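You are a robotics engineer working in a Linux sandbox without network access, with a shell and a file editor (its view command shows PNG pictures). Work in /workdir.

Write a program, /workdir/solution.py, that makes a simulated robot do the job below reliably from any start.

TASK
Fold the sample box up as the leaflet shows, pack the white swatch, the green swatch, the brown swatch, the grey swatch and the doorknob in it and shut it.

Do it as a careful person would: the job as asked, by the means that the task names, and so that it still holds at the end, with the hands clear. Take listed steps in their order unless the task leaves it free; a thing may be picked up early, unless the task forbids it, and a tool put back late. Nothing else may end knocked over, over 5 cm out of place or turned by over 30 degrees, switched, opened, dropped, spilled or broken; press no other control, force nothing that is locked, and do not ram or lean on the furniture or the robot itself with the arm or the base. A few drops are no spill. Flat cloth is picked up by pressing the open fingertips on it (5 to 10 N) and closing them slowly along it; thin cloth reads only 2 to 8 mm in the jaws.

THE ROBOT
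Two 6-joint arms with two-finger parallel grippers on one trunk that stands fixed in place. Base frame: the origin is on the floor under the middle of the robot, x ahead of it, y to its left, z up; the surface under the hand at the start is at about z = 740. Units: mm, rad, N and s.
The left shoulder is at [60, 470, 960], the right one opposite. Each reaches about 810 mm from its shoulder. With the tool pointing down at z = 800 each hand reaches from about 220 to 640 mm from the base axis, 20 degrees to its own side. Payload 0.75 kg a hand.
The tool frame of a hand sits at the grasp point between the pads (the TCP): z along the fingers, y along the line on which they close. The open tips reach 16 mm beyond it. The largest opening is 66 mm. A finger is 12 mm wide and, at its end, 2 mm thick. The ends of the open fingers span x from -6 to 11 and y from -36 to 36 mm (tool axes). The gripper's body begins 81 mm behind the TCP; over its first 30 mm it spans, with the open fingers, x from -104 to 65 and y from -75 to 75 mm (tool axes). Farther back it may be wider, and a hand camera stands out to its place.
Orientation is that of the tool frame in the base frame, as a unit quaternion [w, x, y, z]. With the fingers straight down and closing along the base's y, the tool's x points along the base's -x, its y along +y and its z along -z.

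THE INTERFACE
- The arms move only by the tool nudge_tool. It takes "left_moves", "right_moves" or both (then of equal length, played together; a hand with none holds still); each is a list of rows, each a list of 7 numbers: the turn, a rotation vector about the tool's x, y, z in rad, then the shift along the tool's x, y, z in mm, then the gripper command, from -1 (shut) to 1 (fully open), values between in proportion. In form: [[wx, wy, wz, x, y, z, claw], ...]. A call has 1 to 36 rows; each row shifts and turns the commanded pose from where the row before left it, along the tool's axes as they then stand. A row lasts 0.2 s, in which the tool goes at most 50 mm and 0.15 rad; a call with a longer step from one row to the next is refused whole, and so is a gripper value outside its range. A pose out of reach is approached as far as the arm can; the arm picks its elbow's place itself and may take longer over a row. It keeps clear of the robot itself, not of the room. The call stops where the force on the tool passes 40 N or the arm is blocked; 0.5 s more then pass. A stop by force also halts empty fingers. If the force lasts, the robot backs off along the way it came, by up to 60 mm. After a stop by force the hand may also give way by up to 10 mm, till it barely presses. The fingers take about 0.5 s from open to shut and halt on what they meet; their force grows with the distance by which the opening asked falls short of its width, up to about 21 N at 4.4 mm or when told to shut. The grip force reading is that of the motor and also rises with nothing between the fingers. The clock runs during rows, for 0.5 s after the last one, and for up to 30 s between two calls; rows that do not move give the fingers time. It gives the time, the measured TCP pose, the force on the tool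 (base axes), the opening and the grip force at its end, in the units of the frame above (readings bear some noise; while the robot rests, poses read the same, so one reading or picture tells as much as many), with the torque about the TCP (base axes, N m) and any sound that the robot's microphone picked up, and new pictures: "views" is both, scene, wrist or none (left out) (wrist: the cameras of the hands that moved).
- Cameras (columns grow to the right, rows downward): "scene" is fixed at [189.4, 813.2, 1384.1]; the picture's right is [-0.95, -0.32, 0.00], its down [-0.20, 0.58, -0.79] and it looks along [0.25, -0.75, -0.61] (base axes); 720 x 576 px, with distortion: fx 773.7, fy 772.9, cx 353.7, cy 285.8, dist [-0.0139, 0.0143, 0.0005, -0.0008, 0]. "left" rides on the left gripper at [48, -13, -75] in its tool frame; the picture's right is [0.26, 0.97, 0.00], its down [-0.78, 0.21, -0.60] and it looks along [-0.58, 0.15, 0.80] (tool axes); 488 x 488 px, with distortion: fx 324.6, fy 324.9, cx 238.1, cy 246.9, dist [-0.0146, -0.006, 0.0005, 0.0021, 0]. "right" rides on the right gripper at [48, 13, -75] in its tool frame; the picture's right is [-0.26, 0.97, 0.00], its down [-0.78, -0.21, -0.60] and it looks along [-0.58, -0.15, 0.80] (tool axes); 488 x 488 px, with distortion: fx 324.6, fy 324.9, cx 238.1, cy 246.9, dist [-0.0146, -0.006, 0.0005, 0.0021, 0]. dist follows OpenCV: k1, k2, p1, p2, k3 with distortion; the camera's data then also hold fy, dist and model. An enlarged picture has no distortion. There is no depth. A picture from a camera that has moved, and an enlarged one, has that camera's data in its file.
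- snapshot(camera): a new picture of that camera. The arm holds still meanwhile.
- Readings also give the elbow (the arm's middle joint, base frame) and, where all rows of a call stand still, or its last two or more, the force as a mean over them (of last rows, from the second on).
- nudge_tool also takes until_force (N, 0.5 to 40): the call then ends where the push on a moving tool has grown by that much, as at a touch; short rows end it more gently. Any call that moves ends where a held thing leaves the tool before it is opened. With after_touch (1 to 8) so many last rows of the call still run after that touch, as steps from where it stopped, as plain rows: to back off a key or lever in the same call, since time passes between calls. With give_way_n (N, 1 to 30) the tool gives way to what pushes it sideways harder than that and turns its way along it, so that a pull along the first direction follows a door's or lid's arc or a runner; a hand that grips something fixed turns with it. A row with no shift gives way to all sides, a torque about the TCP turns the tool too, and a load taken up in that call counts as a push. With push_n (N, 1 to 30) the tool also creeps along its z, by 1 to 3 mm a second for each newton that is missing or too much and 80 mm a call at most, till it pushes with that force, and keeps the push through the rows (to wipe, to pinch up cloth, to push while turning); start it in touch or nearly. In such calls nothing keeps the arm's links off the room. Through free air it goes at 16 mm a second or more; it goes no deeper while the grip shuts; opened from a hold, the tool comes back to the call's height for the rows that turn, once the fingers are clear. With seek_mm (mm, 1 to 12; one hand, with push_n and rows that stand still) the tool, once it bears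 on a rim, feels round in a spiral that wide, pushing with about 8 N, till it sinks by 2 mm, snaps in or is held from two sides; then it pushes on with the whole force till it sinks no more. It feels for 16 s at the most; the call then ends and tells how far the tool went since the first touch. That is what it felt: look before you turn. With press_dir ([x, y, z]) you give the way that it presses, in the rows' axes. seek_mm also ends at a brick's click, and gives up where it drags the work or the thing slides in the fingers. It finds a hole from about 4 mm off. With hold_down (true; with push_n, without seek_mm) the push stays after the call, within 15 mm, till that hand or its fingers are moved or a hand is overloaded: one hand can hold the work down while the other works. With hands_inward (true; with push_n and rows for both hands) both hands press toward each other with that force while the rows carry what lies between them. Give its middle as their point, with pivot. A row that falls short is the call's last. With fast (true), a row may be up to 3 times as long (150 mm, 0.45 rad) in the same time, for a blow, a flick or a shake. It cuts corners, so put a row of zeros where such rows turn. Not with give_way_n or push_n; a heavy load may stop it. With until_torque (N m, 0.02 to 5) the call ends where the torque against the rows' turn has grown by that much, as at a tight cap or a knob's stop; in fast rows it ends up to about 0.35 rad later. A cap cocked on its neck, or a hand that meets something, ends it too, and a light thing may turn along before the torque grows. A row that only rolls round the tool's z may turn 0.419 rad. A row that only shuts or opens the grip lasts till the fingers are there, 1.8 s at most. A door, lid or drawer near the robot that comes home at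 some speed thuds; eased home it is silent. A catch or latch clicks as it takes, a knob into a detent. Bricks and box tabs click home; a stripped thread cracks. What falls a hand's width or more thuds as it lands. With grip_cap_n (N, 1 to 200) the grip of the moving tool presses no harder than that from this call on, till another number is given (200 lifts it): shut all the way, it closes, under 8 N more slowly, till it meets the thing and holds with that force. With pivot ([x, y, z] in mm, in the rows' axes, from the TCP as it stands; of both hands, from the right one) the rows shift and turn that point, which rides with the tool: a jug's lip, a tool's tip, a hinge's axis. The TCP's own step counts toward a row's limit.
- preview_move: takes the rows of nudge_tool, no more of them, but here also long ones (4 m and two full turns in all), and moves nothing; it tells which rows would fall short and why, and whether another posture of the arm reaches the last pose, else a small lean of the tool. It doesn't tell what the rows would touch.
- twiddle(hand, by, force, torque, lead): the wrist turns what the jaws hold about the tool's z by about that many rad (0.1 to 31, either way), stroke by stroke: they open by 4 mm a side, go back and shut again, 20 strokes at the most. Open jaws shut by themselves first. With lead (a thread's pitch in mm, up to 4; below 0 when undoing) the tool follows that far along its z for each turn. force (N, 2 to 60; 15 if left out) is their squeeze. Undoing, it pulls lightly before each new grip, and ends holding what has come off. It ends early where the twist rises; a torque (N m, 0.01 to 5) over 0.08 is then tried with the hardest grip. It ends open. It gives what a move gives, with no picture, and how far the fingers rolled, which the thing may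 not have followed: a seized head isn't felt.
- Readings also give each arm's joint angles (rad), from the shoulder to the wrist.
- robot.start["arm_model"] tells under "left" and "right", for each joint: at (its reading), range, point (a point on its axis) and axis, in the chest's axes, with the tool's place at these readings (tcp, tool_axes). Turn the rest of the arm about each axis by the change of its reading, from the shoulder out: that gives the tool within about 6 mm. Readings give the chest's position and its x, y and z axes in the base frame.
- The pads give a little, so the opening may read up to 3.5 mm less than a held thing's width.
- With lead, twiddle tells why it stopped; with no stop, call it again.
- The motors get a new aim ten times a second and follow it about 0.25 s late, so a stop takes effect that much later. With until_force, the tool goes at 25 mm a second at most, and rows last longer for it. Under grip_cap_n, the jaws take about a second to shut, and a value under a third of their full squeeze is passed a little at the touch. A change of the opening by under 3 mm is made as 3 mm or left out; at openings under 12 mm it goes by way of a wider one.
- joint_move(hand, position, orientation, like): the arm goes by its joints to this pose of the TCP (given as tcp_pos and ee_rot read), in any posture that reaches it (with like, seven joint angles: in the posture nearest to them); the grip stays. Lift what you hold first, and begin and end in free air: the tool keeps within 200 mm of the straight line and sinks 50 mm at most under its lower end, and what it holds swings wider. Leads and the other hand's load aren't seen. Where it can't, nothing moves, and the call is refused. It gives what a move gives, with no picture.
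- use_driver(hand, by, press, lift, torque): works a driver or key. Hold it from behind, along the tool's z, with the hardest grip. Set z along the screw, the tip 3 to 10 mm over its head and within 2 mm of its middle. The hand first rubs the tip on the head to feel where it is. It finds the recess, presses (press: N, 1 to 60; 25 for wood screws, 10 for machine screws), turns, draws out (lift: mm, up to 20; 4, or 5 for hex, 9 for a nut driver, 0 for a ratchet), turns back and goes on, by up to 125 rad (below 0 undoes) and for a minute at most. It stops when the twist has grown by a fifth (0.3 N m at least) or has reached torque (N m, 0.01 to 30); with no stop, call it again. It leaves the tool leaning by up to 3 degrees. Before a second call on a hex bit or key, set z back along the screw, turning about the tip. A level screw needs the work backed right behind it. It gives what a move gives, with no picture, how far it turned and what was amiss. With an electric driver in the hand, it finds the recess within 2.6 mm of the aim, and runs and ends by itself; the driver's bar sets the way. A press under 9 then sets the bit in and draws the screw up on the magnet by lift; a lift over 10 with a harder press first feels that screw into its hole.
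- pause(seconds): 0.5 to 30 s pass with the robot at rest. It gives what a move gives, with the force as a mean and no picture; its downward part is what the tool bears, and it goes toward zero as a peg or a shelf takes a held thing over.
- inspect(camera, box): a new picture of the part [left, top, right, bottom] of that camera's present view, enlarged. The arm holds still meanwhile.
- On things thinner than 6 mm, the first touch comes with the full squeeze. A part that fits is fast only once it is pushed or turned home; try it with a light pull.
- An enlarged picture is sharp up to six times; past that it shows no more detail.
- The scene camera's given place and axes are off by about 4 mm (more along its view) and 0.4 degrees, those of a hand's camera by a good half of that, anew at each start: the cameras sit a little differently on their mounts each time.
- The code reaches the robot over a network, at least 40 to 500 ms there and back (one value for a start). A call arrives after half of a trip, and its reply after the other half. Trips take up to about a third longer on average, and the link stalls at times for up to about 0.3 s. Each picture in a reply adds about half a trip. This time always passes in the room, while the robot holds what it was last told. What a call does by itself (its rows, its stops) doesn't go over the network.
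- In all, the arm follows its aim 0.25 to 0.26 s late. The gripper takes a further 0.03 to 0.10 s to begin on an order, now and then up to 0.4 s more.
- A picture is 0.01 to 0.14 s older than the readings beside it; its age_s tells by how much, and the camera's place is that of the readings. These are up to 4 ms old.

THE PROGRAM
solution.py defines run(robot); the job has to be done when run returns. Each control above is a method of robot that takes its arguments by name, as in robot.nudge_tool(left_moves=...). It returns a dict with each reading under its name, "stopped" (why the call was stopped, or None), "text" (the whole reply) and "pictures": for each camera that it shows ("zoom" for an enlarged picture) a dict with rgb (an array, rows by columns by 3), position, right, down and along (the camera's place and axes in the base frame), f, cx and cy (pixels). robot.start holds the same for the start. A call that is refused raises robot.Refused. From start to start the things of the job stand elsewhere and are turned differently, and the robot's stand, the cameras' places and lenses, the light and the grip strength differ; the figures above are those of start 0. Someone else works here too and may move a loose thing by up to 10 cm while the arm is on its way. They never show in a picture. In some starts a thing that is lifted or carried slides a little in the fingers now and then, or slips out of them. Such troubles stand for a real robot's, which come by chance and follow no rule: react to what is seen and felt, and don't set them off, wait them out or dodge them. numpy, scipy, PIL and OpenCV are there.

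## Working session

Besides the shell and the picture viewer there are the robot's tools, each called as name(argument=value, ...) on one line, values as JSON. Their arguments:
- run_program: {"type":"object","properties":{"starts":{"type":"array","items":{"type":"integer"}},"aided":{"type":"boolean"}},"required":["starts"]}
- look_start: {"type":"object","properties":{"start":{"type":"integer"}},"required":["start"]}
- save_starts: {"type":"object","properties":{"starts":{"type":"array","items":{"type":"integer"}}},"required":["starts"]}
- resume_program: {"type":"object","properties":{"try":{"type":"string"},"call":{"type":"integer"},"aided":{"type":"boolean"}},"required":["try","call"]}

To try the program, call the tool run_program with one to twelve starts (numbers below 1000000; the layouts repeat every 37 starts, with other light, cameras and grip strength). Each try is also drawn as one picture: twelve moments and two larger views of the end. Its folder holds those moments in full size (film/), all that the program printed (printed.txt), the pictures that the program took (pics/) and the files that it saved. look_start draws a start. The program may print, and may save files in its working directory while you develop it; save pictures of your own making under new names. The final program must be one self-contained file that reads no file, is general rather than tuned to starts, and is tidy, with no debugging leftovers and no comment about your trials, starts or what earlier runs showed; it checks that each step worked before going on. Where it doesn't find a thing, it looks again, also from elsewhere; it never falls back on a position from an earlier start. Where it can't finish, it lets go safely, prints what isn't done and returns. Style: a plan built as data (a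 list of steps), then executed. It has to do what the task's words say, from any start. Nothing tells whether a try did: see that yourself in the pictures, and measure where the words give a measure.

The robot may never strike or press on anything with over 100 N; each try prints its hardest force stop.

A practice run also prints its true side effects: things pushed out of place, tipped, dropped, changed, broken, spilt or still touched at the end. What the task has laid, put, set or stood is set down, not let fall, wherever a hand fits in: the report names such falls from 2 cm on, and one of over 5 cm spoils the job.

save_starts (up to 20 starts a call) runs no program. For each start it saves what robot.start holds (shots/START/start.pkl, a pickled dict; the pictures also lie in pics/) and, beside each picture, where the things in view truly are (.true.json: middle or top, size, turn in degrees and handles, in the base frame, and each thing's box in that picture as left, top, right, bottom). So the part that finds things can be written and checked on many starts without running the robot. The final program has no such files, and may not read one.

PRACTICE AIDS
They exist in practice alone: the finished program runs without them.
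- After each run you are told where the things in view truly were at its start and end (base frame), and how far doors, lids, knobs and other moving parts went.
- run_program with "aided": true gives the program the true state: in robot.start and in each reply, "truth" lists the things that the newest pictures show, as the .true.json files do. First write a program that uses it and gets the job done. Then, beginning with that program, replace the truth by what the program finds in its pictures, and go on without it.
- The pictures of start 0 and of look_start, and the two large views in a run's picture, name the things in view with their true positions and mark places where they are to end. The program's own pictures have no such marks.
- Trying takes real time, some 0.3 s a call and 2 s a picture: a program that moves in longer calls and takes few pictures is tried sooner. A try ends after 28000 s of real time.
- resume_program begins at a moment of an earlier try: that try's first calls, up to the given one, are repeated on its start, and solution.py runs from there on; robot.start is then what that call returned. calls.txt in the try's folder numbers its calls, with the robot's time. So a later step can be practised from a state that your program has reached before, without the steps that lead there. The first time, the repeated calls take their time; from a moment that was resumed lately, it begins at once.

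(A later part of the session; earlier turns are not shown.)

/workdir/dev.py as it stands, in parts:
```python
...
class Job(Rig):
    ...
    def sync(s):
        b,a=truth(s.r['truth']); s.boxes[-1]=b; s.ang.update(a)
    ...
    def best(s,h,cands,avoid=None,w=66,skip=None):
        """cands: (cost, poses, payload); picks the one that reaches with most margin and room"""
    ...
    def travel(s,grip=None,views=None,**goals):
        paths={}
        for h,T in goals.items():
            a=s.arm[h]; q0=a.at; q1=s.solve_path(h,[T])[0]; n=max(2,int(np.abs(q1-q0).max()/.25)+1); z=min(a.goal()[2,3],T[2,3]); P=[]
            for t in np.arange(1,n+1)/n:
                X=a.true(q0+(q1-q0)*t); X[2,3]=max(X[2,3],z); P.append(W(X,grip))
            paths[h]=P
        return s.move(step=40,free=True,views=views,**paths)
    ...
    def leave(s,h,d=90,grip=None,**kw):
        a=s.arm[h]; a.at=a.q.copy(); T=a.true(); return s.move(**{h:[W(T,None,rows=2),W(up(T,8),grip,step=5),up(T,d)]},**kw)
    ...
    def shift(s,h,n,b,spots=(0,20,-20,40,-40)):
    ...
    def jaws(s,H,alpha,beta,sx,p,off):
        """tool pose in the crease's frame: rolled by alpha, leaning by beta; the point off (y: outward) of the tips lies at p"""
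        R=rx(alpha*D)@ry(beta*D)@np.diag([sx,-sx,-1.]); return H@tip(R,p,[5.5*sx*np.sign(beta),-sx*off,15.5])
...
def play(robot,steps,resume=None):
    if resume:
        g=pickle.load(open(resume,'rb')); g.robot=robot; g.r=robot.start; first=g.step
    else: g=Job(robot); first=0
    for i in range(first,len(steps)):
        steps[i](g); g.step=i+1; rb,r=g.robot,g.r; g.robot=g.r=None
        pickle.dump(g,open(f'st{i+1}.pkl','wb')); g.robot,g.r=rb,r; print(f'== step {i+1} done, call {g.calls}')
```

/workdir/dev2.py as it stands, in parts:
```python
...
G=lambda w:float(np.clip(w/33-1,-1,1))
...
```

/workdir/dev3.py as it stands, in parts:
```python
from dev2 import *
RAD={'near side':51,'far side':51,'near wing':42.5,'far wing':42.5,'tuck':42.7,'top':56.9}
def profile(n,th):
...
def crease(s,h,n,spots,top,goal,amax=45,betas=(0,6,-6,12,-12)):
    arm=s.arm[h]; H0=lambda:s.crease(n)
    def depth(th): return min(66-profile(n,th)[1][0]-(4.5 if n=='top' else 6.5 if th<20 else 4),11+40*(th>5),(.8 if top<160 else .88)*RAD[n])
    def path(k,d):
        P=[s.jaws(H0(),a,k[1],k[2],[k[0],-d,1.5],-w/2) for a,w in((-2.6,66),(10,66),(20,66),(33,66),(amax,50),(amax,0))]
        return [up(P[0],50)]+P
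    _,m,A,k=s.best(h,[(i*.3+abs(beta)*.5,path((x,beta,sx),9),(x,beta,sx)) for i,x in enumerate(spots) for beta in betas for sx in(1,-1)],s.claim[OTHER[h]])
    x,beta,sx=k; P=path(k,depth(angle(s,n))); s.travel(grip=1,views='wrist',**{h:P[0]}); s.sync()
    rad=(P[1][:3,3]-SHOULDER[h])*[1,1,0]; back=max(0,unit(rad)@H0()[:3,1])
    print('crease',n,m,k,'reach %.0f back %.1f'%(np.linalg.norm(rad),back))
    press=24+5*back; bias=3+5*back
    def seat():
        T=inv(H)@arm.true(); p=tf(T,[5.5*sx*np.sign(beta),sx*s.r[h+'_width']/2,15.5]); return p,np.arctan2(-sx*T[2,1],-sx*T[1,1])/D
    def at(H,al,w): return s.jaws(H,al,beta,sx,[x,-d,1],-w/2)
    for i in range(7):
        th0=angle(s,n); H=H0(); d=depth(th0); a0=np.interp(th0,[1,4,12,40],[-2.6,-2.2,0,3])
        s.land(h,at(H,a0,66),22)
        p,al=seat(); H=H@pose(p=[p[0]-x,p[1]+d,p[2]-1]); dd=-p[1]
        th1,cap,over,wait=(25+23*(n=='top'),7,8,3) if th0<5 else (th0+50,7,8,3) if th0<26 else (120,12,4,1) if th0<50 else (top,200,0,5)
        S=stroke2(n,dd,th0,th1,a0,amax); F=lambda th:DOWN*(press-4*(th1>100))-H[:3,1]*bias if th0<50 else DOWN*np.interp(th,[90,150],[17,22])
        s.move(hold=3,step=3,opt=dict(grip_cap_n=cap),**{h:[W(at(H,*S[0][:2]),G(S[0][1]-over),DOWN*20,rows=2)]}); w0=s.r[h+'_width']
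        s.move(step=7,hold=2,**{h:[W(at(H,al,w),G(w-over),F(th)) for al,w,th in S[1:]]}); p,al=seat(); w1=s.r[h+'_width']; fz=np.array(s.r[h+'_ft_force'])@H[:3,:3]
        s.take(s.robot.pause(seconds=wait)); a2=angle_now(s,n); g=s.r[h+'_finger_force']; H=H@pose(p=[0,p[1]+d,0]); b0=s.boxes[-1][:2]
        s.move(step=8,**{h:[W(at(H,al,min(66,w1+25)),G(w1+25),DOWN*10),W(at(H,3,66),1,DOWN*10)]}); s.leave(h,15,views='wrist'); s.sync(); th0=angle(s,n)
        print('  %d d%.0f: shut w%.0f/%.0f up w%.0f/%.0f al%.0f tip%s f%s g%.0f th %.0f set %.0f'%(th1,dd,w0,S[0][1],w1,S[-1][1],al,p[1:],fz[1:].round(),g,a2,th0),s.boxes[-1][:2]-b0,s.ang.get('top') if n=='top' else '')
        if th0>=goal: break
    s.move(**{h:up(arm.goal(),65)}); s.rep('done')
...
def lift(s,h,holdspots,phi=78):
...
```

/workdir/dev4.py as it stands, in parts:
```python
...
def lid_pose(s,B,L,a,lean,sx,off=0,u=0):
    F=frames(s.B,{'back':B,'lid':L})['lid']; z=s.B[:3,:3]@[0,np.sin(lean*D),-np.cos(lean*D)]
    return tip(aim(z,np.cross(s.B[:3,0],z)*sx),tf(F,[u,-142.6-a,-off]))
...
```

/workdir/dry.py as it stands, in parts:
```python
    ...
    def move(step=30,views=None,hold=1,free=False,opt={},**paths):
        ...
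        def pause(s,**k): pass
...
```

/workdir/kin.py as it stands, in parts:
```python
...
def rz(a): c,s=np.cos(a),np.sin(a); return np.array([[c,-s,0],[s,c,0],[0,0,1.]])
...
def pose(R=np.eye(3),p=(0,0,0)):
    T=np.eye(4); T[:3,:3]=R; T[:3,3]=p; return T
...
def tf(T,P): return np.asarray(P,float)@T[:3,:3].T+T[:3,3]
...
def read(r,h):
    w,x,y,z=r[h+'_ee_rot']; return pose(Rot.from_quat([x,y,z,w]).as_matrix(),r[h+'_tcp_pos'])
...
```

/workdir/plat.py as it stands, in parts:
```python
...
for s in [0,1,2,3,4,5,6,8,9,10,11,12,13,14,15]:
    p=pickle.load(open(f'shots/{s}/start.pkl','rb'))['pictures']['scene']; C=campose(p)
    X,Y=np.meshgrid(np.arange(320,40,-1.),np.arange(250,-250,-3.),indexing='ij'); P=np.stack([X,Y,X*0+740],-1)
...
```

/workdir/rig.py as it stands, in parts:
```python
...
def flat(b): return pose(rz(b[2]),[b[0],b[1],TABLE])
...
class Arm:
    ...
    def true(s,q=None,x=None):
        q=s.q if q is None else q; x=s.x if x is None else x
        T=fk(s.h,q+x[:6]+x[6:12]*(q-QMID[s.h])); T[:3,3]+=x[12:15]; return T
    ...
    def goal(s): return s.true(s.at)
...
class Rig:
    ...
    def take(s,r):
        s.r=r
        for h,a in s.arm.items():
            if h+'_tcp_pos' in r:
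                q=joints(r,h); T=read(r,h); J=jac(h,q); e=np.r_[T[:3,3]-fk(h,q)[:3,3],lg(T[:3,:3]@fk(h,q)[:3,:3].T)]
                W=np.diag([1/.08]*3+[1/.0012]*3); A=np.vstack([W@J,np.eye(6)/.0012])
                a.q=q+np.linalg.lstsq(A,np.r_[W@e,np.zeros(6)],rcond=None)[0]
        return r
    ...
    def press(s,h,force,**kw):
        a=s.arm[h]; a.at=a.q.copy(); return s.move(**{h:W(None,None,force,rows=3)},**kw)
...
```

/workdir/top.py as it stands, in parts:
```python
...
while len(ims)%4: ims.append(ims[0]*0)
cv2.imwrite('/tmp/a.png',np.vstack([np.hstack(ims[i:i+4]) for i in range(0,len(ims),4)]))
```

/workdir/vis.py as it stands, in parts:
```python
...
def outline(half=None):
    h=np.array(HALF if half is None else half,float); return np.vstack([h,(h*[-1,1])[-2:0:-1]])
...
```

```bash
cd /workdir
cat >> dev5.py <<'E'
def shut4(s,h='right',a=100):
    keys=[(s.ang['back'],0,75,25),(s.ang['back'],0,75,3),(55,0,75,3),(72,0,75,3),(90,0,70,3),(90,15,65,3),(90,30,60,3),(90,42,50,3),(90,55,45,3),(90,68,40,3),(90,76,35,3)]
    path=lambda sx:[lid_pose(s,B,L,a+(40 if B<60 else 0),lean,sx,off) for B,L,lean,off in keys]
    _,m,A,sx=s.best(h,[(0,path(sx),sx) for sx in(1,-1)],None,0); print('shut',m,sx); P=path(sx); g=OTHER[h]; assert m[1]>10; s.sx=sx
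    s.travel(grip=-1,**{h:pose(P[0][:3,:3],P[0][:3,3]-s.B[:3,1]*80+[0,0,120])}); s.move(**{h:[pose(P[0][:3,:3],P[0][:3,3]-s.B[:3,1]*80),P[0]]},free=True)
    s.move(step=12,**{h:P[1:9]}); s.rep('55',h); s.leave(g,15); s.move(**{g:s.arm[g].goal()@pose(p=[0,0,-50])},views='wrist'); s.sync(); s.rep('holder gone')
    s.move(step=8,views='both',**{h:path(sx)[9:]}); s.rep('76',h); s.sync()
def tuck_in(s,h='right'):
    g=OTHER[h]; R=s.arm[g].goal()[:3,:3]; sx=np.sign(R[:,1]@s.B[:3,0]); s.press(h,DOWN*4); s.rep('press4',h)
    at=lambda v,z:s.B@tip(aim([0,-.85,-.5],[0,R[2,0]*-1,R[2,0]]),[0,v,z])
    s.move(free=True,step=10,**{g:at(105,66)})
    for v in (92,86,80,75): s.move(step=4,views='both',**{g:at(v,66)}); s.rep('push %d'%v,g)
    s.move(step=4,**{h:W(lid_pose(s,90,82,100,30,s.sx,3),None,DOWN*2)}); s.rep('82',h)
    s.move(step=10,views='both',**{g:at(125,85)}); s.rep('away',h)
    s.move(step=4,**{h:W(lid_pose(s,90,90,100,30,s.sx,3),None,DOWN*2)}); s.rep('90',h)
    s.press(h,DOWN*10); s.rep('pressed',h); s.take(s.robot.pause(seconds=1)); s.leave(h,80,views='both'); s.rep('left'); s.take(s.robot.pause(seconds=5)); s.rep('later')
E
cat > solution.py <<'E'
import sys; sys.path.insert(0,'/workdir')
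from dev5 import *
def run(robot):
    play(robot,[0]*23+[shut4,tuck_in],'/workdir/runs/052_start0/st23.pkl')
E
grep "==" runs/052_start0/printed.txt; head -12 runs/052_start0/printed.txt | cut -c1-170
```

```text
== step 23 done, call 414
holder (29, 64, 60, 99)
held [-0. 89. 52.] w0 f[-2  1 14] box[399, -12, 742] y0 t0 T=90 F=90 I=90 nBE=84 nS=90 fS=90 fBE=90 nW=91
raise (8, 32, 89, 99) (1, 45)
 pinched [-103. -236.   25.] w2 f[1 0 3] box[399, -13, 742] y0 t0 T=90 nW=89 F=90 I=90 LF=97 nS=90 fS=90
 turned [-101.  -65.  146.] w2 f[ -6 -16   4] box[398, -12, 741] y0 t0 T=90 nW=90 F=90 I=90 L=12 LF=93 nBE=89 nS=89 B=83 fW=88
 set box[398, -12, 741] y0 t0 T=90 F=90 I=90 nW=89 nS=89 LF=93 L=-1 nBE=84 B=32 fW=88
== step 23 done, call 414
shut (14, 47, 60, 99) -1
(32.3, 0, 75, 3) [   0. -256.  101.] w0 f[ 5 -1 -6] box[398, -12, 741] y0 t0 T=90 LF=93 F=90 I=90 L=-1 nW=89 fW=88 nS=89 B=33 nBE=84
(55, 0, 75, 3) [   1. -206.  156.] w0 f[ 0 -1 -6] box[398, -12, 742] y0 t0 T=90 LF=93 F=90 I=90 L=1 fW=88 nW=89 nS=89 B=53 nBE=87
(72, 0, 75, 3) [   0. -144.  144.] w0 f[-6 -4  3] box[398, -12, 741] y0 t0 T=90 L=4 F=90 I=90 LF=93 nW=89 fW=88 B=68 nS=89 nBE=88
(90, 0, 70, 3) [  2. -98. 154.] w0 f[ 4  1 -5] box[398, -12, 742] y0 t0 T=90 L=6 F=90 I=90 LF=93 fW=88 nW=89 B=84 nS=89 nBE=89
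```

resume_program(try="052_start0", call=414, aided=true)

```text
start 0: the program ran to its end; ended at 1091 s after 20 calls; force stops 0; side effects: sample box lid is still touched; picture: runs/053_start0/film.png
truly, at the start (base frame, mm): sample box middle [403.0, 48.0, 741.0], turned 162.0 degrees; white swatch middle [587.0, 275.0, 749.0], turned 50.0 degrees; sample box inside top [402.0, 47.0, 743.0], turned 162.0 degrees; green swatch middle [374.0, 354.0, 749.0], turned -99.0 degrees; brown swatch middle [550.0, 411.0, 749.0], turned 48.0 degrees; grey swatch middle [320.0, -428.0, 749.0], turned -66.0 degrees; doorknob middle [465.0, -490.0, 751.0], turned -36.0 degrees; sample box back wall middle [367.0, -63.0, 741.0], turned to -0.0 degrees (shut 90.0, open 0.0); sample box right front ear middle [313.0, 200.0, 741.0], turned to -0.0 degrees (shut 90.0, open 0.0); sample box lid middle [333.0, -170.0, 741.0], turned to 0.0 degrees (shut 90.0, open 0.0); sample box right side middle [277.0, 89.0, 741.0], turned to 0.0 degrees (shut 90.0, open 0.0); sample box right back ear middle [241.0, -23.0, 741.0], turned to 0.0 degrees (shut 90.0, open 0.0); sample box right lid wing middle [216.0, -136.0, 741.0], turned to 0.0 degrees (shut 90.0, open 0.0); sample box front wall middle [439.0, 160.0, 741.0], turned to -0.0 degrees (shut 90.0, open 0.0); sample box wall top middle [447.0, 187.0, 741.0], turned to -0.0 degrees (shut 90.0, open 0.0); sample box inner wall middle [456.0, 214.0, 741.0], turned to -0.0 degrees (shut 90.0, open 0.0)
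truly, at the end (base frame, mm): sample box middle [398.0, -4.0, 742.0], turned 179.0 degrees; white swatch middle [587.0, 275.0, 749.0], turned 50.0 degrees; sample box inside top [398.0, -6.0, 743.0], turned 179.0 degrees; green swatch middle [374.0, 354.0, 749.0], turned -99.0 degrees; brown swatch middle [550.0, 411.0, 749.0], turned 48.0 degrees; grey swatch middle [320.0, -428.0, 749.0], turned -66.0 degrees; sample box lid flap middle [398.0, 44.0, 882.0], turned to 96.3 degrees (shut 90.0, open 0.0); sample box lid middle [397.0, -35.0, 846.0], turned to 59.8 degrees (shut 90.0, open 0.0); sample box wall top middle [399.0, 84.0, 793.0], turned to 89.7 degrees (shut 90.0, open 0.0); sample box front wall middle [399.0, 88.0, 767.0], turned to 89.4 degrees (shut 90.0, open 0.0); sample box left lid wing middle [500.0, -21.0, 832.0], turned to 88.1 degrees (shut 90.0, open 0.0); sample box right lid wing middle [295.0, -19.0, 832.0], turned to 89.1 degrees (shut 90.0, open 0.0); sample box back wall middle [397.0, -99.0, 767.0], turned to 81.7 degrees (shut 90.0, open 0.0); sample box left side middle [504.0, -5.0, 767.0], turned to 90.0 degrees (shut 90.0, open 0.0); sample box right side middle [291.0, -3.0, 767.0], turned to 89.5 degrees (shut 90.0, open 0.0); sample box left back ear middle [475.0, -93.0, 767.0], turned to 89.2 degrees (shut 90.0, open 0.0)
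truly, parts that move: sample box back wall turns from 90 (shut) to 0 (open) degrees: -0 at the start, -0 to 90.5 on the way, 81.7 at the end; sample box right front ear turns from 90 (shut) to 0 (open) degrees: -0 at the start, -0 to -0 on the way, -0 at the end; sample box lid turns from 90 (shut) to 0 (open) degrees: 0 at the start, -0.8 to 92.4 on the way, 59.8 at the end; sample box right side turns from 90 (shut) to 0 (open) degrees: 0 at the start, 0 to 90.1 on the way, 89.5 at the end; sample box right back ear turns from 90 (shut) to 0 (open) degrees: 0 at the start, 0 to 90.1 on the way, 90 at the end; sample box right lid wing turns from 90 (shut) to 0 (open) degrees: 0 at the start, 0 to 89.1 on the way, 89.1 at the end; sample box front wall turns from 90 (shut) to 0 (open) degrees: -0 at the start, -0 to 89.5 on the way, 89.4 at the end; sample box wall top turns from 90 (shut) to 0 (open) degrees: -0 at the start, -0 to 89.7 on the way, 89.7 at the end
shut (14, 47, 60, 99) -1
55 [  4. -15. 116.] w0 f[-7 -7  4] box[398, -12, 741] y0 t0 T=90 L=52 F=90 I=90 LF=93 fW=88 nW=89 B=90 nBE=90 nS=89
holder gone box[398, -8, 742] y0 t0 L=51 LF=93 T=90 F=89 fW=88 nW=89 B=90 nBE=90 fS=90 nS=89
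76 [ 3.  3. 84.] w0 f[-5 -9  4] box[397, -4, 741] y0 t0 L=74 LF=93 T=90 F=89 fW=88 nW=89 fS=90 nS=89
== step 24 done, call 421
press4 [ 3. -2. 82.] w0 f[1 2 6] box[397, -3, 741] y0 t0 L=75 LF=93 T=90 F=89 fW=88 nW=89 fS=90 nS=89
push 92 [ 2. 92. 67.] w0 f[-6  5  4] box[397, -3, 741] y0 t0 L=75 LF=93 T=90 F=89 B=90 fW=88 nW=89 nS=89
push 86 [ 3. 89. 66.] w0 f[-6  6  5] box[397, -3, 741] y0 t0 LF=93 L=75 T=90 F=90 B=90 fW=88 nW=89 nS=89
push 80 [ 5. 83. 66.] w0 f[-6  6  4] box[397, -5, 741] y0 t0 L=79 LF=99 T=90 F=89 B=89 fW=88 nW=89 fS=90 nS=89
push 75 [ 6. 79. 66.] w0 f[-5  7  3] box[398, -8, 741] y-1 t0 L=82 LF=100 T=90 F=89 B=87 fW=88 nW=89 fS=90 nS=89
82 [ 3.  3. 70.] w0 f[-7 -8  1] box[398, -11, 741] y-1 t0 L=85 T=90 LF=97 F=89 B=90 fW=88 nW=89 fS=90 nS=89
away [ 2.  4. 69.] w0 f[-6 -8  3] box[398, -11, 741] y-1 t0 L=85 T=90 LF=97 F=89 B=90 fW=88 nW=89 fS=90 nS=89
90 [ 2.  8. 57.] w0 f[-6 -9  6] box[398, -9, 741] y0 t0 L=92 T=90 F=89 LF=97 B=90 fW=88 nW=89 fS=90 nS=89
pressed [ 2.  8. 57.] w0 f[-2  0 10] box[398, -9, 741] y0 t0 L=92 T=90 F=89 LF=96 B=90 fW=88 nW=89 fS=90 nS=90
left box[398, -5, 741] y-1 t0 L=60 LF=96 T=90 F=89 fW=88 nW=89 B=82 fS=90 nS=90 fBE=89
later box[398, -4, 742] y-1 t0 LF=96 L=60 T=90 F=89 fW=88 nW=89 B=82 fS=90 nS=90 fBE=89
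== step 25 done, call 434
```

```bash
cd /workdir
cat > lay2.py <<'E'
import pickle,json,glob,numpy as np,cv2
from boxm import *
from vis import outline
im=np.full((900,1500,3),255,'u1'); P=lambda x,y:(int(750-y),int(900-x))
cv2.rectangle(im,P(0,750),P(180,-750),(200,200,200),-1)
rows=[]
for s in range(37):
    T={}
    for f in glob.glob(f'shots/{s}/**/*.true.json',recursive=True):
        d=json.load(open(f)); d=d if isinstance(d,list) else d.get('things',d)
        for t in d: T[t['name']]=t
    st=pickle.load(open(f'shots/{s}/start.pkl','rb'))
    b=T['sample box']; rows.append((s,*b['centre'][:2],b['yaw']%360-180))
    if s==0: print([ (n,T[n].get('size')) for n in T if 'box' not in n], st['chest position'])
    cv2.circle(im,P(*b['centre'][:2]),3,(0,0,0),-1)
    for n,c in (('white swatch',(150,150,0)),('green swatch',(0,160,0)),('brown swatch',(0,70,140)),('grey swatch',(90,90,90)),('doorknob',(0,0,255))):
        if n not in T: print(s,'no',n); continue
        t=T[n]; sz=t['size']; R=rz(t['yaw']*D)[:2,:2]; C=np.array([[1,1],[1,-1],[-1,-1],[-1,1]])*np.array(sz[:2])/2@R.T+t['centre'][:2]
        cv2.polylines(im,[np.array([P(*p) for p in C])],True,c,1)
    if s: assert st['chest position'][2]==960 or print(s,st['chest position']) is None
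for b in ((420,52,0),(395,70,10),(400,80,0),(400,-12,0)):
    O=tf(flat((b[0],b[1],b[2]*D)),np.c_[outline(),np.zeros(len(outline()))]); cv2.polylines(im,[np.array([P(*p[:2]) for p in O])],True,(255,0,255),1)
for y in (470,-470): cv2.circle(im,P(60,y),590,(255,0,0),1)
for y in range(-700,701,100): cv2.putText(im,str(y),P(10,y),0,.4,(0,0,0))
for x in range(100,900,100): cv2.putText(im,str(x),P(x,745),0,.4,(0,0,0))
cv2.imwrite('/tmp/a.png',im); print([tuple(int(v) for v in r) for r in rows])
E
python3 lay2.py
```

```text
[('white swatch', [75.0, 50.0, 18.0]), ('green swatch', [75.0, 50.0, 18.0]), ('brown swatch', [75.0, 50.0, 18.0]), ('grey swatch', [75.0, 50.0, 18.0]), ('doorknob', [32.0, 32.0, 22.0])] [0.0, -0.1, 960.0]
1 [0.2, 0.0, 959.8]
3 [0.1, 0.1, 959.8]
4 [0.1, 0.1, 960.2]
7 [0.0, 0.0, 959.9]
9 [0.1, 0.0, 960.2]
12 [-0.1, -0.0, 959.8]
13 no doorknob
13 [0.0, 0.0, 960.1]
15 [0.0, -0.1, 959.9]
16 [0.0, -0.0, 959.9]
17 [0.0, -0.1, 959.8]
18 [-0.2, 0.0, 960.1]
19 [-0.0, 0.1, 959.9]
20 [0.1, 0.1, 960.1]
21 [-0.0, -0.1, 960.2]
22 [-0.0, 0.0, 960.1]
24 [-0.1, -0.0, 960.1]
25 [0.0, 0.0, 960.2]
26 [-0.0, -0.1, 959.9]
27 [0.0, -0.0, 959.9]
28 [-0.0, 0.0, 959.9]
30 [-0.0, -0.0, 959.9]
33 [-0.0, 0.0, 960.1]
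34 [-0.2, -0.0, 960.1]
[(0, 403, 48, -18), (1, 373, 27, 9), (2, 413, 85, 7), (3, 416, -13, -7), (4, 484, 71, -23), (5, 357, 118, 2), (6, 460, 70, -5), (7, 375, 135, -2), (8, 357, 136, -4), (9, 418, 69, 2), (10, 416, 82, -28), (11, 347, 74, 23), (12, 489, 51, -19), (13, 411, 78, -6), (14, 403, 16, -17), (15, 388, 27, 29), (16, 425, -66, -9), (17, 458, -19, 1), (18, 405, 181, 4), (19, 392, 41, 2), (20, 467, 37, -23), (21, 441, 108, -22), (22, 458, 121, 1), (23, 464, 55, -8), (24, 409, 106, 0), (25, 428, 89, -3), (26, 470, 2, -3), (27, 382, 25, -37), (28, 411, 44, -11), (29, 411, 111, 14), (30, 448, -37, 20), (31, 395, 64, 3), (32, 395, 26, -17), (33, 388, 37, 9), (34, 457, 18, -3), (35, 390, 63, 21), (36, 423, -11, 1)]
```

View /tmp/a.png

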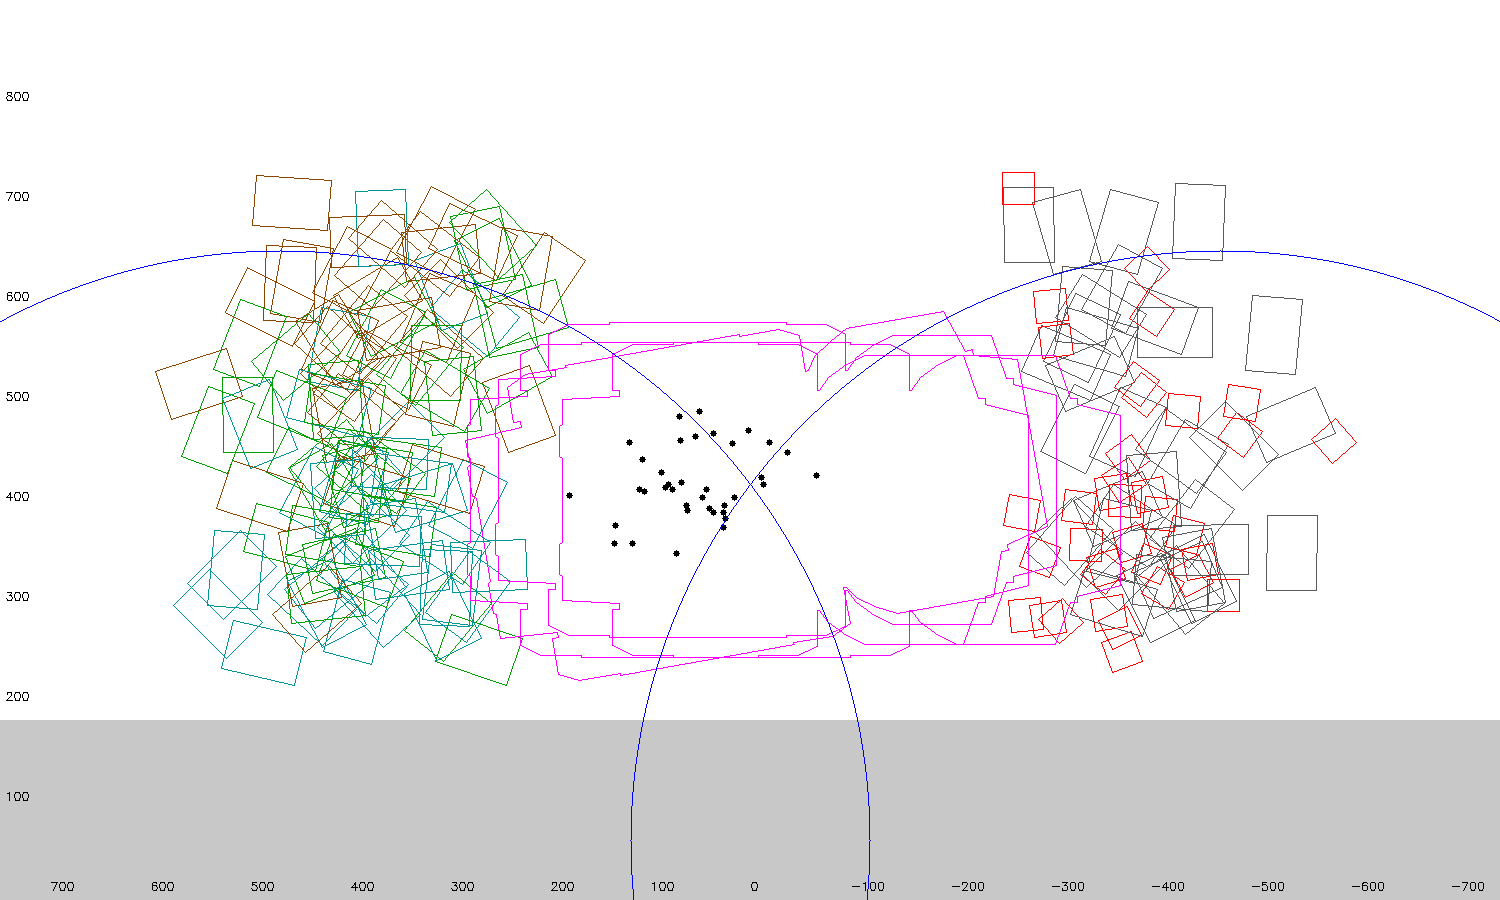

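```bash
cd /workdir && cat runs/038_start0/solution.py; echo; cat runs/038_start0/printed.txt | cut -c1-220; cat runs/040_start0/printed.txt | cut -c1-200; cat runs/044_start0/printed.txt | cut -c1-200
```

```text
import sys; sys.path.insert(0,'/workdir')
from dev3 import *
def run(robot):
    play(robot,[0]*8+[
      lambda g:(g.shift('left','near side',np.array([400,80,0])),crease(g,'left','top',[0,-15,15],160,55)),
      lambda g:lift(g,'left',[(0,-60),(0,-75)]),
      lambda g:roll3(g,'left'),
      ],'/workdir/runs/037_start0/st8.pkl')

shift (33, 18, 60, 99)
pinched [-112.   -0.   24.] w2 f[-1  1  4] box[400, 12, 742] y-14 t0 nS=78 nBE=75 nFE=75 fBE=74 fFE=75
moved [-125.   38.   26.] w2 f[ 5 -8 -4] box[400, 80, 743] y0 t1 nS=78 nBE=75 nFE=75 fBE=74 fFE=75
shifted box[399, 80, 742] y0 t0 nS=78 nBE=75 nFE=75 fFE=75 fBE=74
crease top (14, -8, 60, 99) (-15, 0, 1) reach 391 back 0.0
  48 d4: shut w60/61 up w57/59 al39 tip[-4.5  1.3] f[11. 26.] g6 th 47 set 12 [1. 0.] 13.0
  61 d4: shut w59/60 up w55/56 al44 tip[-5.7  1.6] f[12. 28.] g6 th 62 set 23 [ 0. -1.] 23.2
  72 d8: shut w58/60 up w52/54 al42 tip[-8.1  1.4] f[11. 27.] g6 th 73 set 33 [ 1. -1.] 32.1
  120 d12: shut w58/61 up w18/25 al44 tip[-11.1   1.2] f[10. 20.] g0 th 121 set 61 [ 1. -1.] 60.1
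done box[402, 77, 742] y0 t0 I=1 T=60 nFE=75 fFE=75 nS=78 fS=79 fBE=74
== step 9 done, call 189
front lift (15, 44, 60, 99) -1
hold right (21, 25, 33, 24) [  0.  -75.    6.7]
held [  2. -75.   7.] w0 f[ 0  1 19] box[402, 78, 741] y0 t0 I=1 fBE=74 T=60 nFE=75 fFE=75 fS=79
 pinched [ -1. 160.  29.] w2 f[0 0 2] box[402, 78, 741] y0 t0 I=1 T=60 fBE=74 nFE=75 fFE=75 fS=79
 turned [ 1. 89. 75.] w2 f[-10  16   2] box[403, 77, 743] y0 t1 I=0 B=1 T=65 F=65 fBE=74 nFE=81 fFE=82 fS=75
 set box[403, 77, 741] y0 t0 fBE=74 T=58 fS=75 nS=74 F=36 nFE=76
== step 10 done, call 201
roll (30, 31, 85, 99) -1
 roll [  0. 105.  45.] [  6. 119.  44.] w66 f[-11  16  10] box[405, 75, 741] y-1 t0 T=58 F=22 fBE=74 nBE=75 fFE=75 nFE=76 fS=75
 roll [ 0. 91. 60.] [ 8. 94. 72.] w66 f[-6  8  5] box[407, 74, 741] y-1 t0 T=58 F=66 fBE=74 nBE=75 nFE=81 fS=73 nS=74
 roll [ 0. 80. 64.] [ 8. 80. 77.] w65 f[-2  7  4] box[407, 74, 741] y-1 t0 T=55 F=83 fBE=74 nBE=75 nFE=93 fS=73 nS=74
 roll [-0. 79. 50.] [ 7. 74. 63.] w43 f[-1  5  4] box[407, 74, 741] y-1 t0 T=54 F=90 fBE=74 nBE=75 fFE=104 nFE=104 fS=74
 roll [ 0. 74. 43.] [ 8. 66. 58.] w42 f[-4  8 17] box[407, 74, 741] y-1 t0 I=4 T=61 F=94 fBE=74 nBE=75 fFE=116 nFE=116 fS=78
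Traceback (most recent call last):
  File "solution.py", line 4, in run
    play(robot,[0]*8+[
    ~~~~^^^^^^^^^^^^^^
  File "/workdir/dev.py", line 152, in play
    steps[i](g); g.step=i+1; rb,r=g.robot,g.r; g.robot=g.r=None
    ~~~~~~~~^^^
  File "solution.py", line 7, in <lambda>
    lambda g:roll3(g,'left'),
             ~~~~~^^^^^^^^^^
  File "/workdir/dev3.py", line 86, in roll3
    for p in P: s.move(step=7,views='both',opt=dict(grip_cap_n=200),**{h:p}); s.rep(' roll %s'%tf(inv(s.B)@p[-1].T,[0,0,15.5]).round(),h)
                ~~~~~~^^^^^^^^^^^^^^^^^^^^^^^^^^^^^^^^^^^^^^^^^^^^^^^^^^^^^^
  File "/workdir/rig.py", line 99, in move
    if np.linalg.norm((s.arm[h].goal()-s.arm[h].true())[:3,3])>20: raise RuntimeError('short: '+r['text'][:600])
                                                                   ^^^^^^^^^^^^^^^^^^^^^^^^^^^^^^^^^^^^^^^^^^^^^
RuntimeError: short: clock: 552.6
left_tcp_pos: [410.2, 146.3, 813.9]
left_ee_rot: [0.007, 0.009, 0.991, -0.131]
left_ft_force: [-10.5, 12.8, 25.4]
left_moment: [-0.56, 0.13, -0.08]
left_width: 41.6
left_finger_force: 5.1
left_joint angles: [0.663, 0.531, 0.0, 1.693, 0.288, 0.768, 0.452]
left_elbow: [220.1, 345.2, 1189.1]
right_tcp_pos: [401.4, -10.3, 754.5]
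right_ee_rot: [-0.302, 0.782, 0.524, 0.153]
right_ft_force: [-0.3, -1.2, 21.4]
right_moment: [0.13, 0.13, 0.08]
right_width: 0.0
right_finger_force: 14.3
right_joint angles: [0.75, 0.862, 0.0, 1.449, 1.019, 0.649, 1.925]
right_elbow: [255.0, -288.0, 1109.9]
le
fork (29, 25, 57, 99) -1
 fork [ -0. 114.  37.] [  2. 113.  38.] w66 f[-6  3  4] box[399, 73, 741] y0 t0 I=1 T=57 F=34 fS=86 fBE=74 nFE=76 nS=74 nBE=75
 fork [ 0. 75. 67.] [-0. 75. 67.] w66 f[-6  9  2] box[399, 72, 741] y1 t0 T=54 I=1 fS=86 F=91 fBE=74 nFE=106 nS=74 nBE=75
 fork [-0. 78. 56.] [ 1. 75. 59.] w46 f[-1  7 -3] box[397, 69, 741] y2 t0 T=54 I=1 fS=86 F=91 nFE=106 nS=74 nBE=75
 fork [-0. 76. 53.] [-3. 75. 48.] w45 f[-3  5  5] box[397, 69, 741] y2 t0 T=68 I=2 F=89 fS=86 fBE=74 nFE=109 nS=79 nBE=75
 braced w43 [ 93. -31.  12.] w44 f[ 4  1 17] box[397, 69, 741] y2 t0 T=69 I=3 F=89 fS=89 fBE=74 nFE=110 nS=79 nBE=75
== step 11 done, call 208
 alone [-5. 72. 47.] w45 f[-3  4  4] box[395, 64, 742] y3 t0 T=74 I=3 F=85 fS=86 nFE=105 fBE=74 nS=80 nBE=75
brace near side (20, 30, 39, 21) (-35, -20, 1, 6)
 braced w37 [-91. -30.   8.] w38 f[-6 -8 20] box[395, 62, 741] y3 t0 T=75 I=3 F=84 nS=89 nBE=75 nFE=89 fS=85 fBE=74
 both [ 2. 81. 47.] w45 f[-1  2  3] box[395, 62, 741] y3 t0 T=75 I=3 F=84 nS=89 nBE=75 nFE=89 fS=85 fBE=74
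== step 12 done, call 216
 fork [ 8. 83. 44.] [ 3. 76. 43.] w45 f[-6  7  4] box[395, 62, 741] y3 t0 T=87 I=5 F=89 nS=89 nBE=75 fS=88
 fork [ 8. 83. 36.] [ 3. 75. 36.] w39 f[-4  4  7] box[395, 62, 741] y3 t0 T=97 I=12 F=89 nS=90 nBE=75 fS=91
 fork [ 8. 85. 30.] [ 3. 76. 31.] w36 f[-6  5  8] box[395, 62, 741] y3 t0 T=98 I=26 F=89 nS=90 nBE=75 fS=91
STOP stopped in row 3 (left hand): the held thing left the tool; the commanded pose is now the 
 fork [ 8. 88. 24.] [ 4. 80. 24.] w31 f[ 6 -9  0] box[395, 62, 741] y3 t0 T=98 I=45 F=89 nS=90 nBE=75 fS=91
STOP stopped in row 2 (left hand): the held thing left the tool; the commanded pose is now the 
 fork [ 8. 92. 20.] [10. 90. 23.] w21 f[ 3 -3  6] box[398, 70, 741] y1 t0 T=98 I=58 F=89 nS=90 nBE=75 fS=91
 fork [ 8. 97. 16.] [10. 91. 24.] w18 f[ 3 -6 -5] box[398, 70, 742] y1 t0 T=96 I=64 F=89 nS=90 nBE=75 fS=91
 squeezed [11. 91. 26.] w18 f[-1  0 -5] box[399, 70, 743] y1 t1 T=96 I=64 F=89 nS=90 nBE=75 B=1 fS=91
 held box[399, 70, 743] y1 t1 T=95 I=65 F=89 nS=90 nBE=75 B=1 fS=91
== step 13 done, call 226
 set box[400, 78, 742] y1 t0 nBE=75 nS=86 I=36 T=61 F=50 fFE=78 nFE=84 fS=79
== step 14 done, call 227
 fork [ 8. 83. 44.] [ 3. 76. 43.] w45 f[-6  8  4] box[395, 62, 741] y3 t0 T=88 I=5 F=88 nS=89 nBE=75 nFE=90 fBE=74
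 fork [ 8. 83. 36.] [ 3. 76. 36.] w41 f[-8  7  7] box[395, 62, 741] y3 t0 T=97 I=12 F=88 nS=90 nBE=75 nFE=90 fBE=74
 fork [ 8. 85. 30.] [ 3. 76. 30.] w36 f[-6  4 10] box[395, 62, 741] y3 t0 T=97 I=27 F=89 nS=90 nBE=75 nFE=90 fBE=74
STOP stopped in row 3 (left hand): the held thing left the tool; 
 fork [ 8. 88. 24.] [ 5. 80. 23.] w31 f[ 5 -7  1] box[395, 62, 741] y2 t0 T=97 I=48 F=88 nS=90 nBE=75 nFE=90 fBE=74
STOP stopped in row 4 (left hand): the held thing left the tool; 
upright [ 5. 80. 22.] w28 f[1 3 6] box[395, 62, 741] y2 t0 I=49 T=97 F=89 nS=90 nBE=75 fS=91 fBE=74
hold right (15, 28, 29, 14) [ -0.  -20.    5.9]
held [  2. -17.   7.] w0 f[-8 -8 29] box[395, 61, 741] y2 t0 I=50 T=97 F=90 fBE=74 nBE=75 fS=91 nS=90
== step 13 done, call 232
down g5 [ 6. 79. 11.] w28 f[-4  7 11] box[395, 61, 741] y2 t0 I=56 F=90 T=98 fBE=74 nBE=75 fS=91 nS=90
squeeze g19 [ 6. 82. 11.] w23 f[ 4 -3 -8] box[395, 60, 741] y2 t0 I=65 F=89 T=95 fBE=74 nBE=75 fS=90 nS=90
lift g18 [ 6. 82. 12.] w22 f[  0   1 -13] box[395, 61, 742] y2 t0 I=67 F=89 T=94 fBE=74 nBE=75 fS=90 nS=90
out g19 [ 6. 83. 11.] w21 f[  4 -10  -4] box[395, 61, 741] y2 t0 I=73 F=89 T=90 fBE=74 nBE=75 fS=90 nS=90
out g15 [ 5. 87. 12.] w16 f[  2 -17  -3] box[394, 63, 741] y3 t0 I=93 F=89 T=77 fBE=74 nBE=75 fS=90 nS=90
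out g21 [ 4. 93. 12.] w8 f[  3 -17  -5] box[393, 65, 741] y3 t0 I=110 F=90 T=70 fBE=74 nBE=75 fS=90 nS=89
dn g21 [ 5. 93. 11.] w8 f[-12  16  23] box[393, 65, 741] y3 t0 I=100 F=90 T=80 fBE=74 nBE=75 fS=90 nS=89
== step 14 done, call 244
 set box[393, 65, 741] y3 t0 T=80 I=99 F=90 nBE=75 fS=90 nS=89
== step 15 done, call 245
```

```bash
cd /workdir && python3 - <<'E'
import re
s=open('dev3.py').read()
s=s.replace("'top':56.9}","'top':56.9,'inner':50.1}")
s=s.replace("11+40*(th>5),","(1.5 if n=='inner' else 11)+50*(th>5),").replace("25+23*(n=='top')","25+23*(n in('top','inner'))").replace("s.ang.get('top') if n=='top' else ''","s.ang.get('top') if n in('top','inner') else ''")
open('dev3.py','w').write(s)
E
cat >> dev5.py <<'E'
def fork2(s,sx,x=0,zt=38):
    H=s.crease('front'); f=lambda y,z:H[:3,:3]@[0,y,z]
    def key(y,z,al,w,F=(0,0)): return W(s.jaws(H,al,0,sx,[x,y,z],w/2),G(w),f(*F))
    def arc(V,s1,s2,f):
        T=np.interp(V,[85,180],[3,65]); L=rx(90*D)@([0,51.2,0]+rx(T*D)@[0,6.8,0]+rx(V*D)@[0,s1,-1.5]); Tr=np.array([0,1.5,s2]); d=Tr-L
        return key(*Tr[1:],min(0,np.arctan2(d[2],d[1])/D),np.linalg.norm(d),f)
    p=rx(s.ang['front']*D)@[0,40,-17]; p[2]=max(p[2],6)
    return [[key(p[1]+35,p[2]+45,-52,66),key(p[1]+35,p[2]+15,-52,66),key(*p[1:],-52,66)],[key(*(rx(62*D)@[0,zt,-1.5])[1:],-55,66,(-3,1)),key(*(rx(80*D)@[0,zt,-1.5])[1:],-58,66,(-6,0)),key(1,zt,-58,66,(-8,0))],
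            [arc(75,28,zt,(-8,0))],[arc(95,30,zt-2,(-7,-4))],[arc(115,32,32,(-6,-7))],[arc(130,33,28,(-4,-9))],[arc(145,35,23,(-2,-9))],[arc(160,37,19,(0,-7))],[arc(178,40,14,(0,-4))]]
def roll5(s,h='left'):
    _,m,A,sx=s.best(h,[(0,[w.T for p in fork2(s,sx) for w in p],sx) for sx in(1,-1)],s.claim[OTHER[h]],50); print('fork',m,sx)
    s.travel(grip=1,views='wrist',**{h:up(fork2(s,sx)[0][0].T,20)}); s.sync(); s.P=fork2(s,sx)
    for p in s.P: s.move(step=7,views='both',opt=dict(grip_cap_n=200),**{h:p}); s.rep(' fork %s'%tf(inv(s.B)@p[-1].T,[0,0,15.5]).round(),h)
    s.move(hold=3,views='both',**{h:W(None,-1,rows=3)}); s.rep(' squeezed',h); s.take(s.robot.pause(seconds=3)); s.rep(' held')
    s.press(h,DOWN*15,views='both'); s.rep(' pulled',h); s.take(s.robot.pause(seconds=3)); s.rep(' held')
E
cat > solution.py <<'E'
import sys; sys.path.insert(0,'/workdir')
from dev5 import *
def run(robot):
    play(robot,[0]*8+[
      lambda g:(g.shift('left','near side',np.array([400,80,0])),crease(g,'left','inner',[0,-15,15],160,55)),
      lambda g:lift(g,'left',[(0,-60),(0,-75)]),
      roll5,
      ],'/workdir/runs/037_start0/st8.pkl')
E
```

```text
(no output)
```

resume_program(try="037_start0", call=146, aided=true)

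```text
start 0: the program ran to its end; ended at 555 s after 63 calls; force stops 4, the hardest at 42 N; side effects: sample box is still touched; sample box inner is still touched; picture: runs/054_start0/film.png
truly, at the start (base frame, mm): sample box middle [403.0, 48.0, 741.0], turned 162.0 degrees; white swatch middle [587.0, 275.0, 749.0], turned 50.0 degrees; sample box inside top [402.0, 47.0, 743.0], turned 162.0 degrees; green swatch middle [374.0, 354.0, 749.0], turned -99.0 degrees; brown swatch middle [550.0, 411.0, 749.0], turned 48.0 degrees; grey swatch middle [320.0, -428.0, 749.0], turned -66.0 degrees; doorknob middle [465.0, -490.0, 751.0], turned -36.0 degrees; sample box back wall middle [367.0, -63.0, 741.0], turned to -0.0 degrees (shut 90.0, open 0.0); sample box right front ear middle [313.0, 200.0, 741.0], turned to -0.0 degrees (shut 90.0, open 0.0); sample box lid middle [333.0, -170.0, 741.0], turned to 0.0 degrees (shut 90.0, open 0.0); sample box right side middle [277.0, 89.0, 741.0], turned to 0.0 degrees (shut 90.0, open 0.0); sample box right back ear middle [241.0, -23.0, 741.0], turned to 0.0 degrees (shut 90.0, open 0.0); sample box right lid wing middle [216.0, -136.0, 741.0], turned to 0.0 degrees (shut 90.0, open 0.0); sample box front wall middle [439.0, 160.0, 741.0], turned to -0.0 degrees (shut 90.0, open 0.0); sample box wall top middle [447.0, 187.0, 741.0], turned to -0.0 degrees (shut 90.0, open 0.0); sample box inner wall middle [456.0, 214.0, 741.0], turned to -0.0 degrees (shut 90.0, open 0.0)
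truly, at the end (base frame, mm): sample box middle [408.0, 70.0, 741.0], turned 179.0 degrees; white swatch middle [587.0, 275.0, 749.0], turned 50.0 degrees; sample box inside top [408.0, 68.0, 743.0], turned 179.0 degrees; green swatch middle [374.0, 354.0, 749.0], turned -99.0 degrees; brown swatch middle [550.0, 411.0, 749.0], turned 48.0 degrees; grey swatch middle [320.0, -428.0, 749.0], turned -66.0 degrees; sample box inner wall middle [409.0, 142.0, 800.0], turned to 90.5 degrees (shut 90.0, open 0.0); sample box wall top middle [410.0, 167.0, 796.0], turned to 4.3 degrees (shut 90.0, open 0.0); sample box back wall middle [406.0, -47.0, 742.0], turned to 0.0 degrees (shut 90.0, open 0.0); sample box front wall middle [409.0, 164.0, 767.0], turned to 83.8 degrees (shut 90.0, open 0.0); sample box left front ear middle [492.0, 158.0, 773.0], turned to 88.0 degrees (shut 90.0, open 0.0); sample box left back ear middle [491.0, -28.0, 772.0], turned to 74.0 degrees (shut 90.0, open 0.0); sample box right back ear middle [321.0, -24.0, 772.0], turned to 75.0 degrees (shut 90.0, open 0.0); sample box right front ear middle [326.0, 161.0, 773.0], turned to 88.0 degrees (shut 90.0, open 0.0); sample box left side middle [520.0, 68.0, 767.0], turned to 78.1 degrees (shut 90.0, open 0.0); sample box right side middle [296.0, 72.0, 767.0], turned to 78.1 degrees (shut 90.0, open 0.0)
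truly, parts that move: sample box back wall turns from 90 (shut) to 0 (open) degrees: -0 at the start, -0.7 to 0.6 on the way, 0 at the end; sample box right front ear turns from 90 (shut) to 0 (open) degrees: -0 at the start, -0.1 to 130.1 on the way, 88 at the end; sample box lid turns from 90 (shut) to 0 (open) degrees: 0 at the start, -0.1 to 0.4 on the way, -0.1 at the end; sample box right side turns from 90 (shut) to 0 (open) degrees: 0 at the start, 0 to 134.2 on the way, 78.1 at the end; sample box right back ear turns from 90 (shut) to 0 (open) degrees: 0 at the start, -0.7 to 129.7 on the way, 75 at the end; sample box right lid wing turns from 90 (shut) to 0 (open) degrees: 0 at the start, 0 to 0.1 on the way, 0.1 at the end; sample box front wall turns from 90 (shut) to 0 (open) degrees: -0 at the start, -0.1 to 95.3 on the way, 83.8 at the end; sample box wall top turns from 90 (shut) to 0 (open) degrees: -0 at the start, -0.1 to 9.6 on the way, 4.3 at the end
 B=1 T=3 F=68 fBE=74 nBE=75 fFE=82 nFE=82
 set box[404, 74, 741] y0 t0 fBE=74 nBE=75 I=61 T=1 F=37 fS=75 nS=74
== step 10 done, call 191
fork (29, 27, 90, 99) -1
 fork [  0. 113.  38.] [  2. 113.  38.] w66 f[-4  2  4] box[404, 74, 741] y0 t0 I=61 T=1 F=37 fBE=74 nBE=75 nFE=76 fS=75 nS=74
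 fork [ 0. 75. 67.] [ 1. 75. 68.] w66 f[-5  9  2] box[404, 74, 742] y0 t1 I=60 B=1 F=92 nBE=75 fBE=74 nFE=96 fFE=96 fS=74
 fork [ 0. 79. 54.] [ 2. 76. 57.] w41 f[-2  6 -5] box[404, 74, 741] y0 t0 I=60 F=95 nBE=75 fBE=74 fFE=106 nFE=106
 fork [ 0. 77. 48.] [ 3. 75. 54.] w38 f[-3  7  3] box[405, 74, 741] y0 t0 T=4 I=68 F=95 nBE=75 fBE=74 fFE=107 nFE=107
 fork [ 0. 76. 40.] [ 4. 73. 55.] w35 f[-14  18  26] box[405, 74, 741] y0 t0 T=9 I=67 F=95 nBE=75 fBE=74 fFE=110 nFE=110
   TEXT ['stops so far: 1, the hardest at 40 N']
STOP stopped in row 3 (left hand): the force on the tool passed i
   TEXT ['stops so far: 1, the hardest at 40 N']
 fork [ 0. 77. 34.] [ 5. 72. 56.] w33 f[3 0 5] box[405, 73, 741] y0 t0 T=6 I=72 F=95 fBE=74 nBE=75 fFE=109 nFE=109
   TEXT ['stops so far: 2, the hardest at 40 N']
STOP stopped in row 6 (left hand): the force on the tool passed i
   TEXT ['stops so far: 2, the hardest at 40 N']
 fork [ 0. 79. 27.] [ 6. 71. 56.] w34 f[2 0 3] box[406, 72, 741] y-1 t0 I=76 T=5 F=94 fBE=74 nBE=75 fFE=110 nFE=110
   TEXT ['stops so far: 3, the hardest at 42 N']
STOP stopped in row 7 (left hand): the force on the tool passed i
   TEXT ['stops so far: 3, the hardest at 42 N']
 fork [ 0. 83. 22.] [ 9. 72. 56.] w33 f[ 7 -4  0] box[407, 72, 741] y-1 t0 I=79 T=6 F=94 fBE=74 nBE=75 fFE=110 nFE=110 fS=77
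   TEXT ['stops so far: 4, the hardest at 42 N']
STOP stopped in row 8 (left hand): the force on the tool passed i
   TEXT ['stops so far: 4, the hardest at 42 N']
 fork [ 0. 88. 16.] [15. 76. 57.] w21 f[ 5 -1  4] box[408, 70, 741] y-1 t0 T=6 I=82 F=94 fBE=74 nBE=75 fFE=109 nFE=109 fS=78
   TEXT ['stops so far: 4, the hardest at 42 N']
 squeezed [18. 76. 61.] w0 f[ 4 -2  0] box[408, 70, 741] y-1 t0 I=78 T=4 F=89 fBE=74 fFE=89 nBE=75 nFE=89 fS=78
   TEXT ['stops so far: 4, the hardest at 42 N']
 held box[408, 70, 741] y-1 t0 I=77 T=4 F=89 fBE=74 nBE=75 fFE=89 nFE=89 fS=78
   TEXT ['stops so far: 4, the hardest at 42 N']
 pulled [17. 80. 59.] w0 f[0 0 7] box[408, 70, 741] y-1 t0 I=89 T=4 F=84 fFE=88 fBE=74 nBE=75 nFE=88 fS=78
   TEXT ['stops so far: 4, the hardest at 42 N']
 held box[408, 70, 741] y-1 t0 I=90 T=4 F=84 fFE=88 fBE=74 nBE=75 nFE=88 fS=78
== step 11 done, call 209
```

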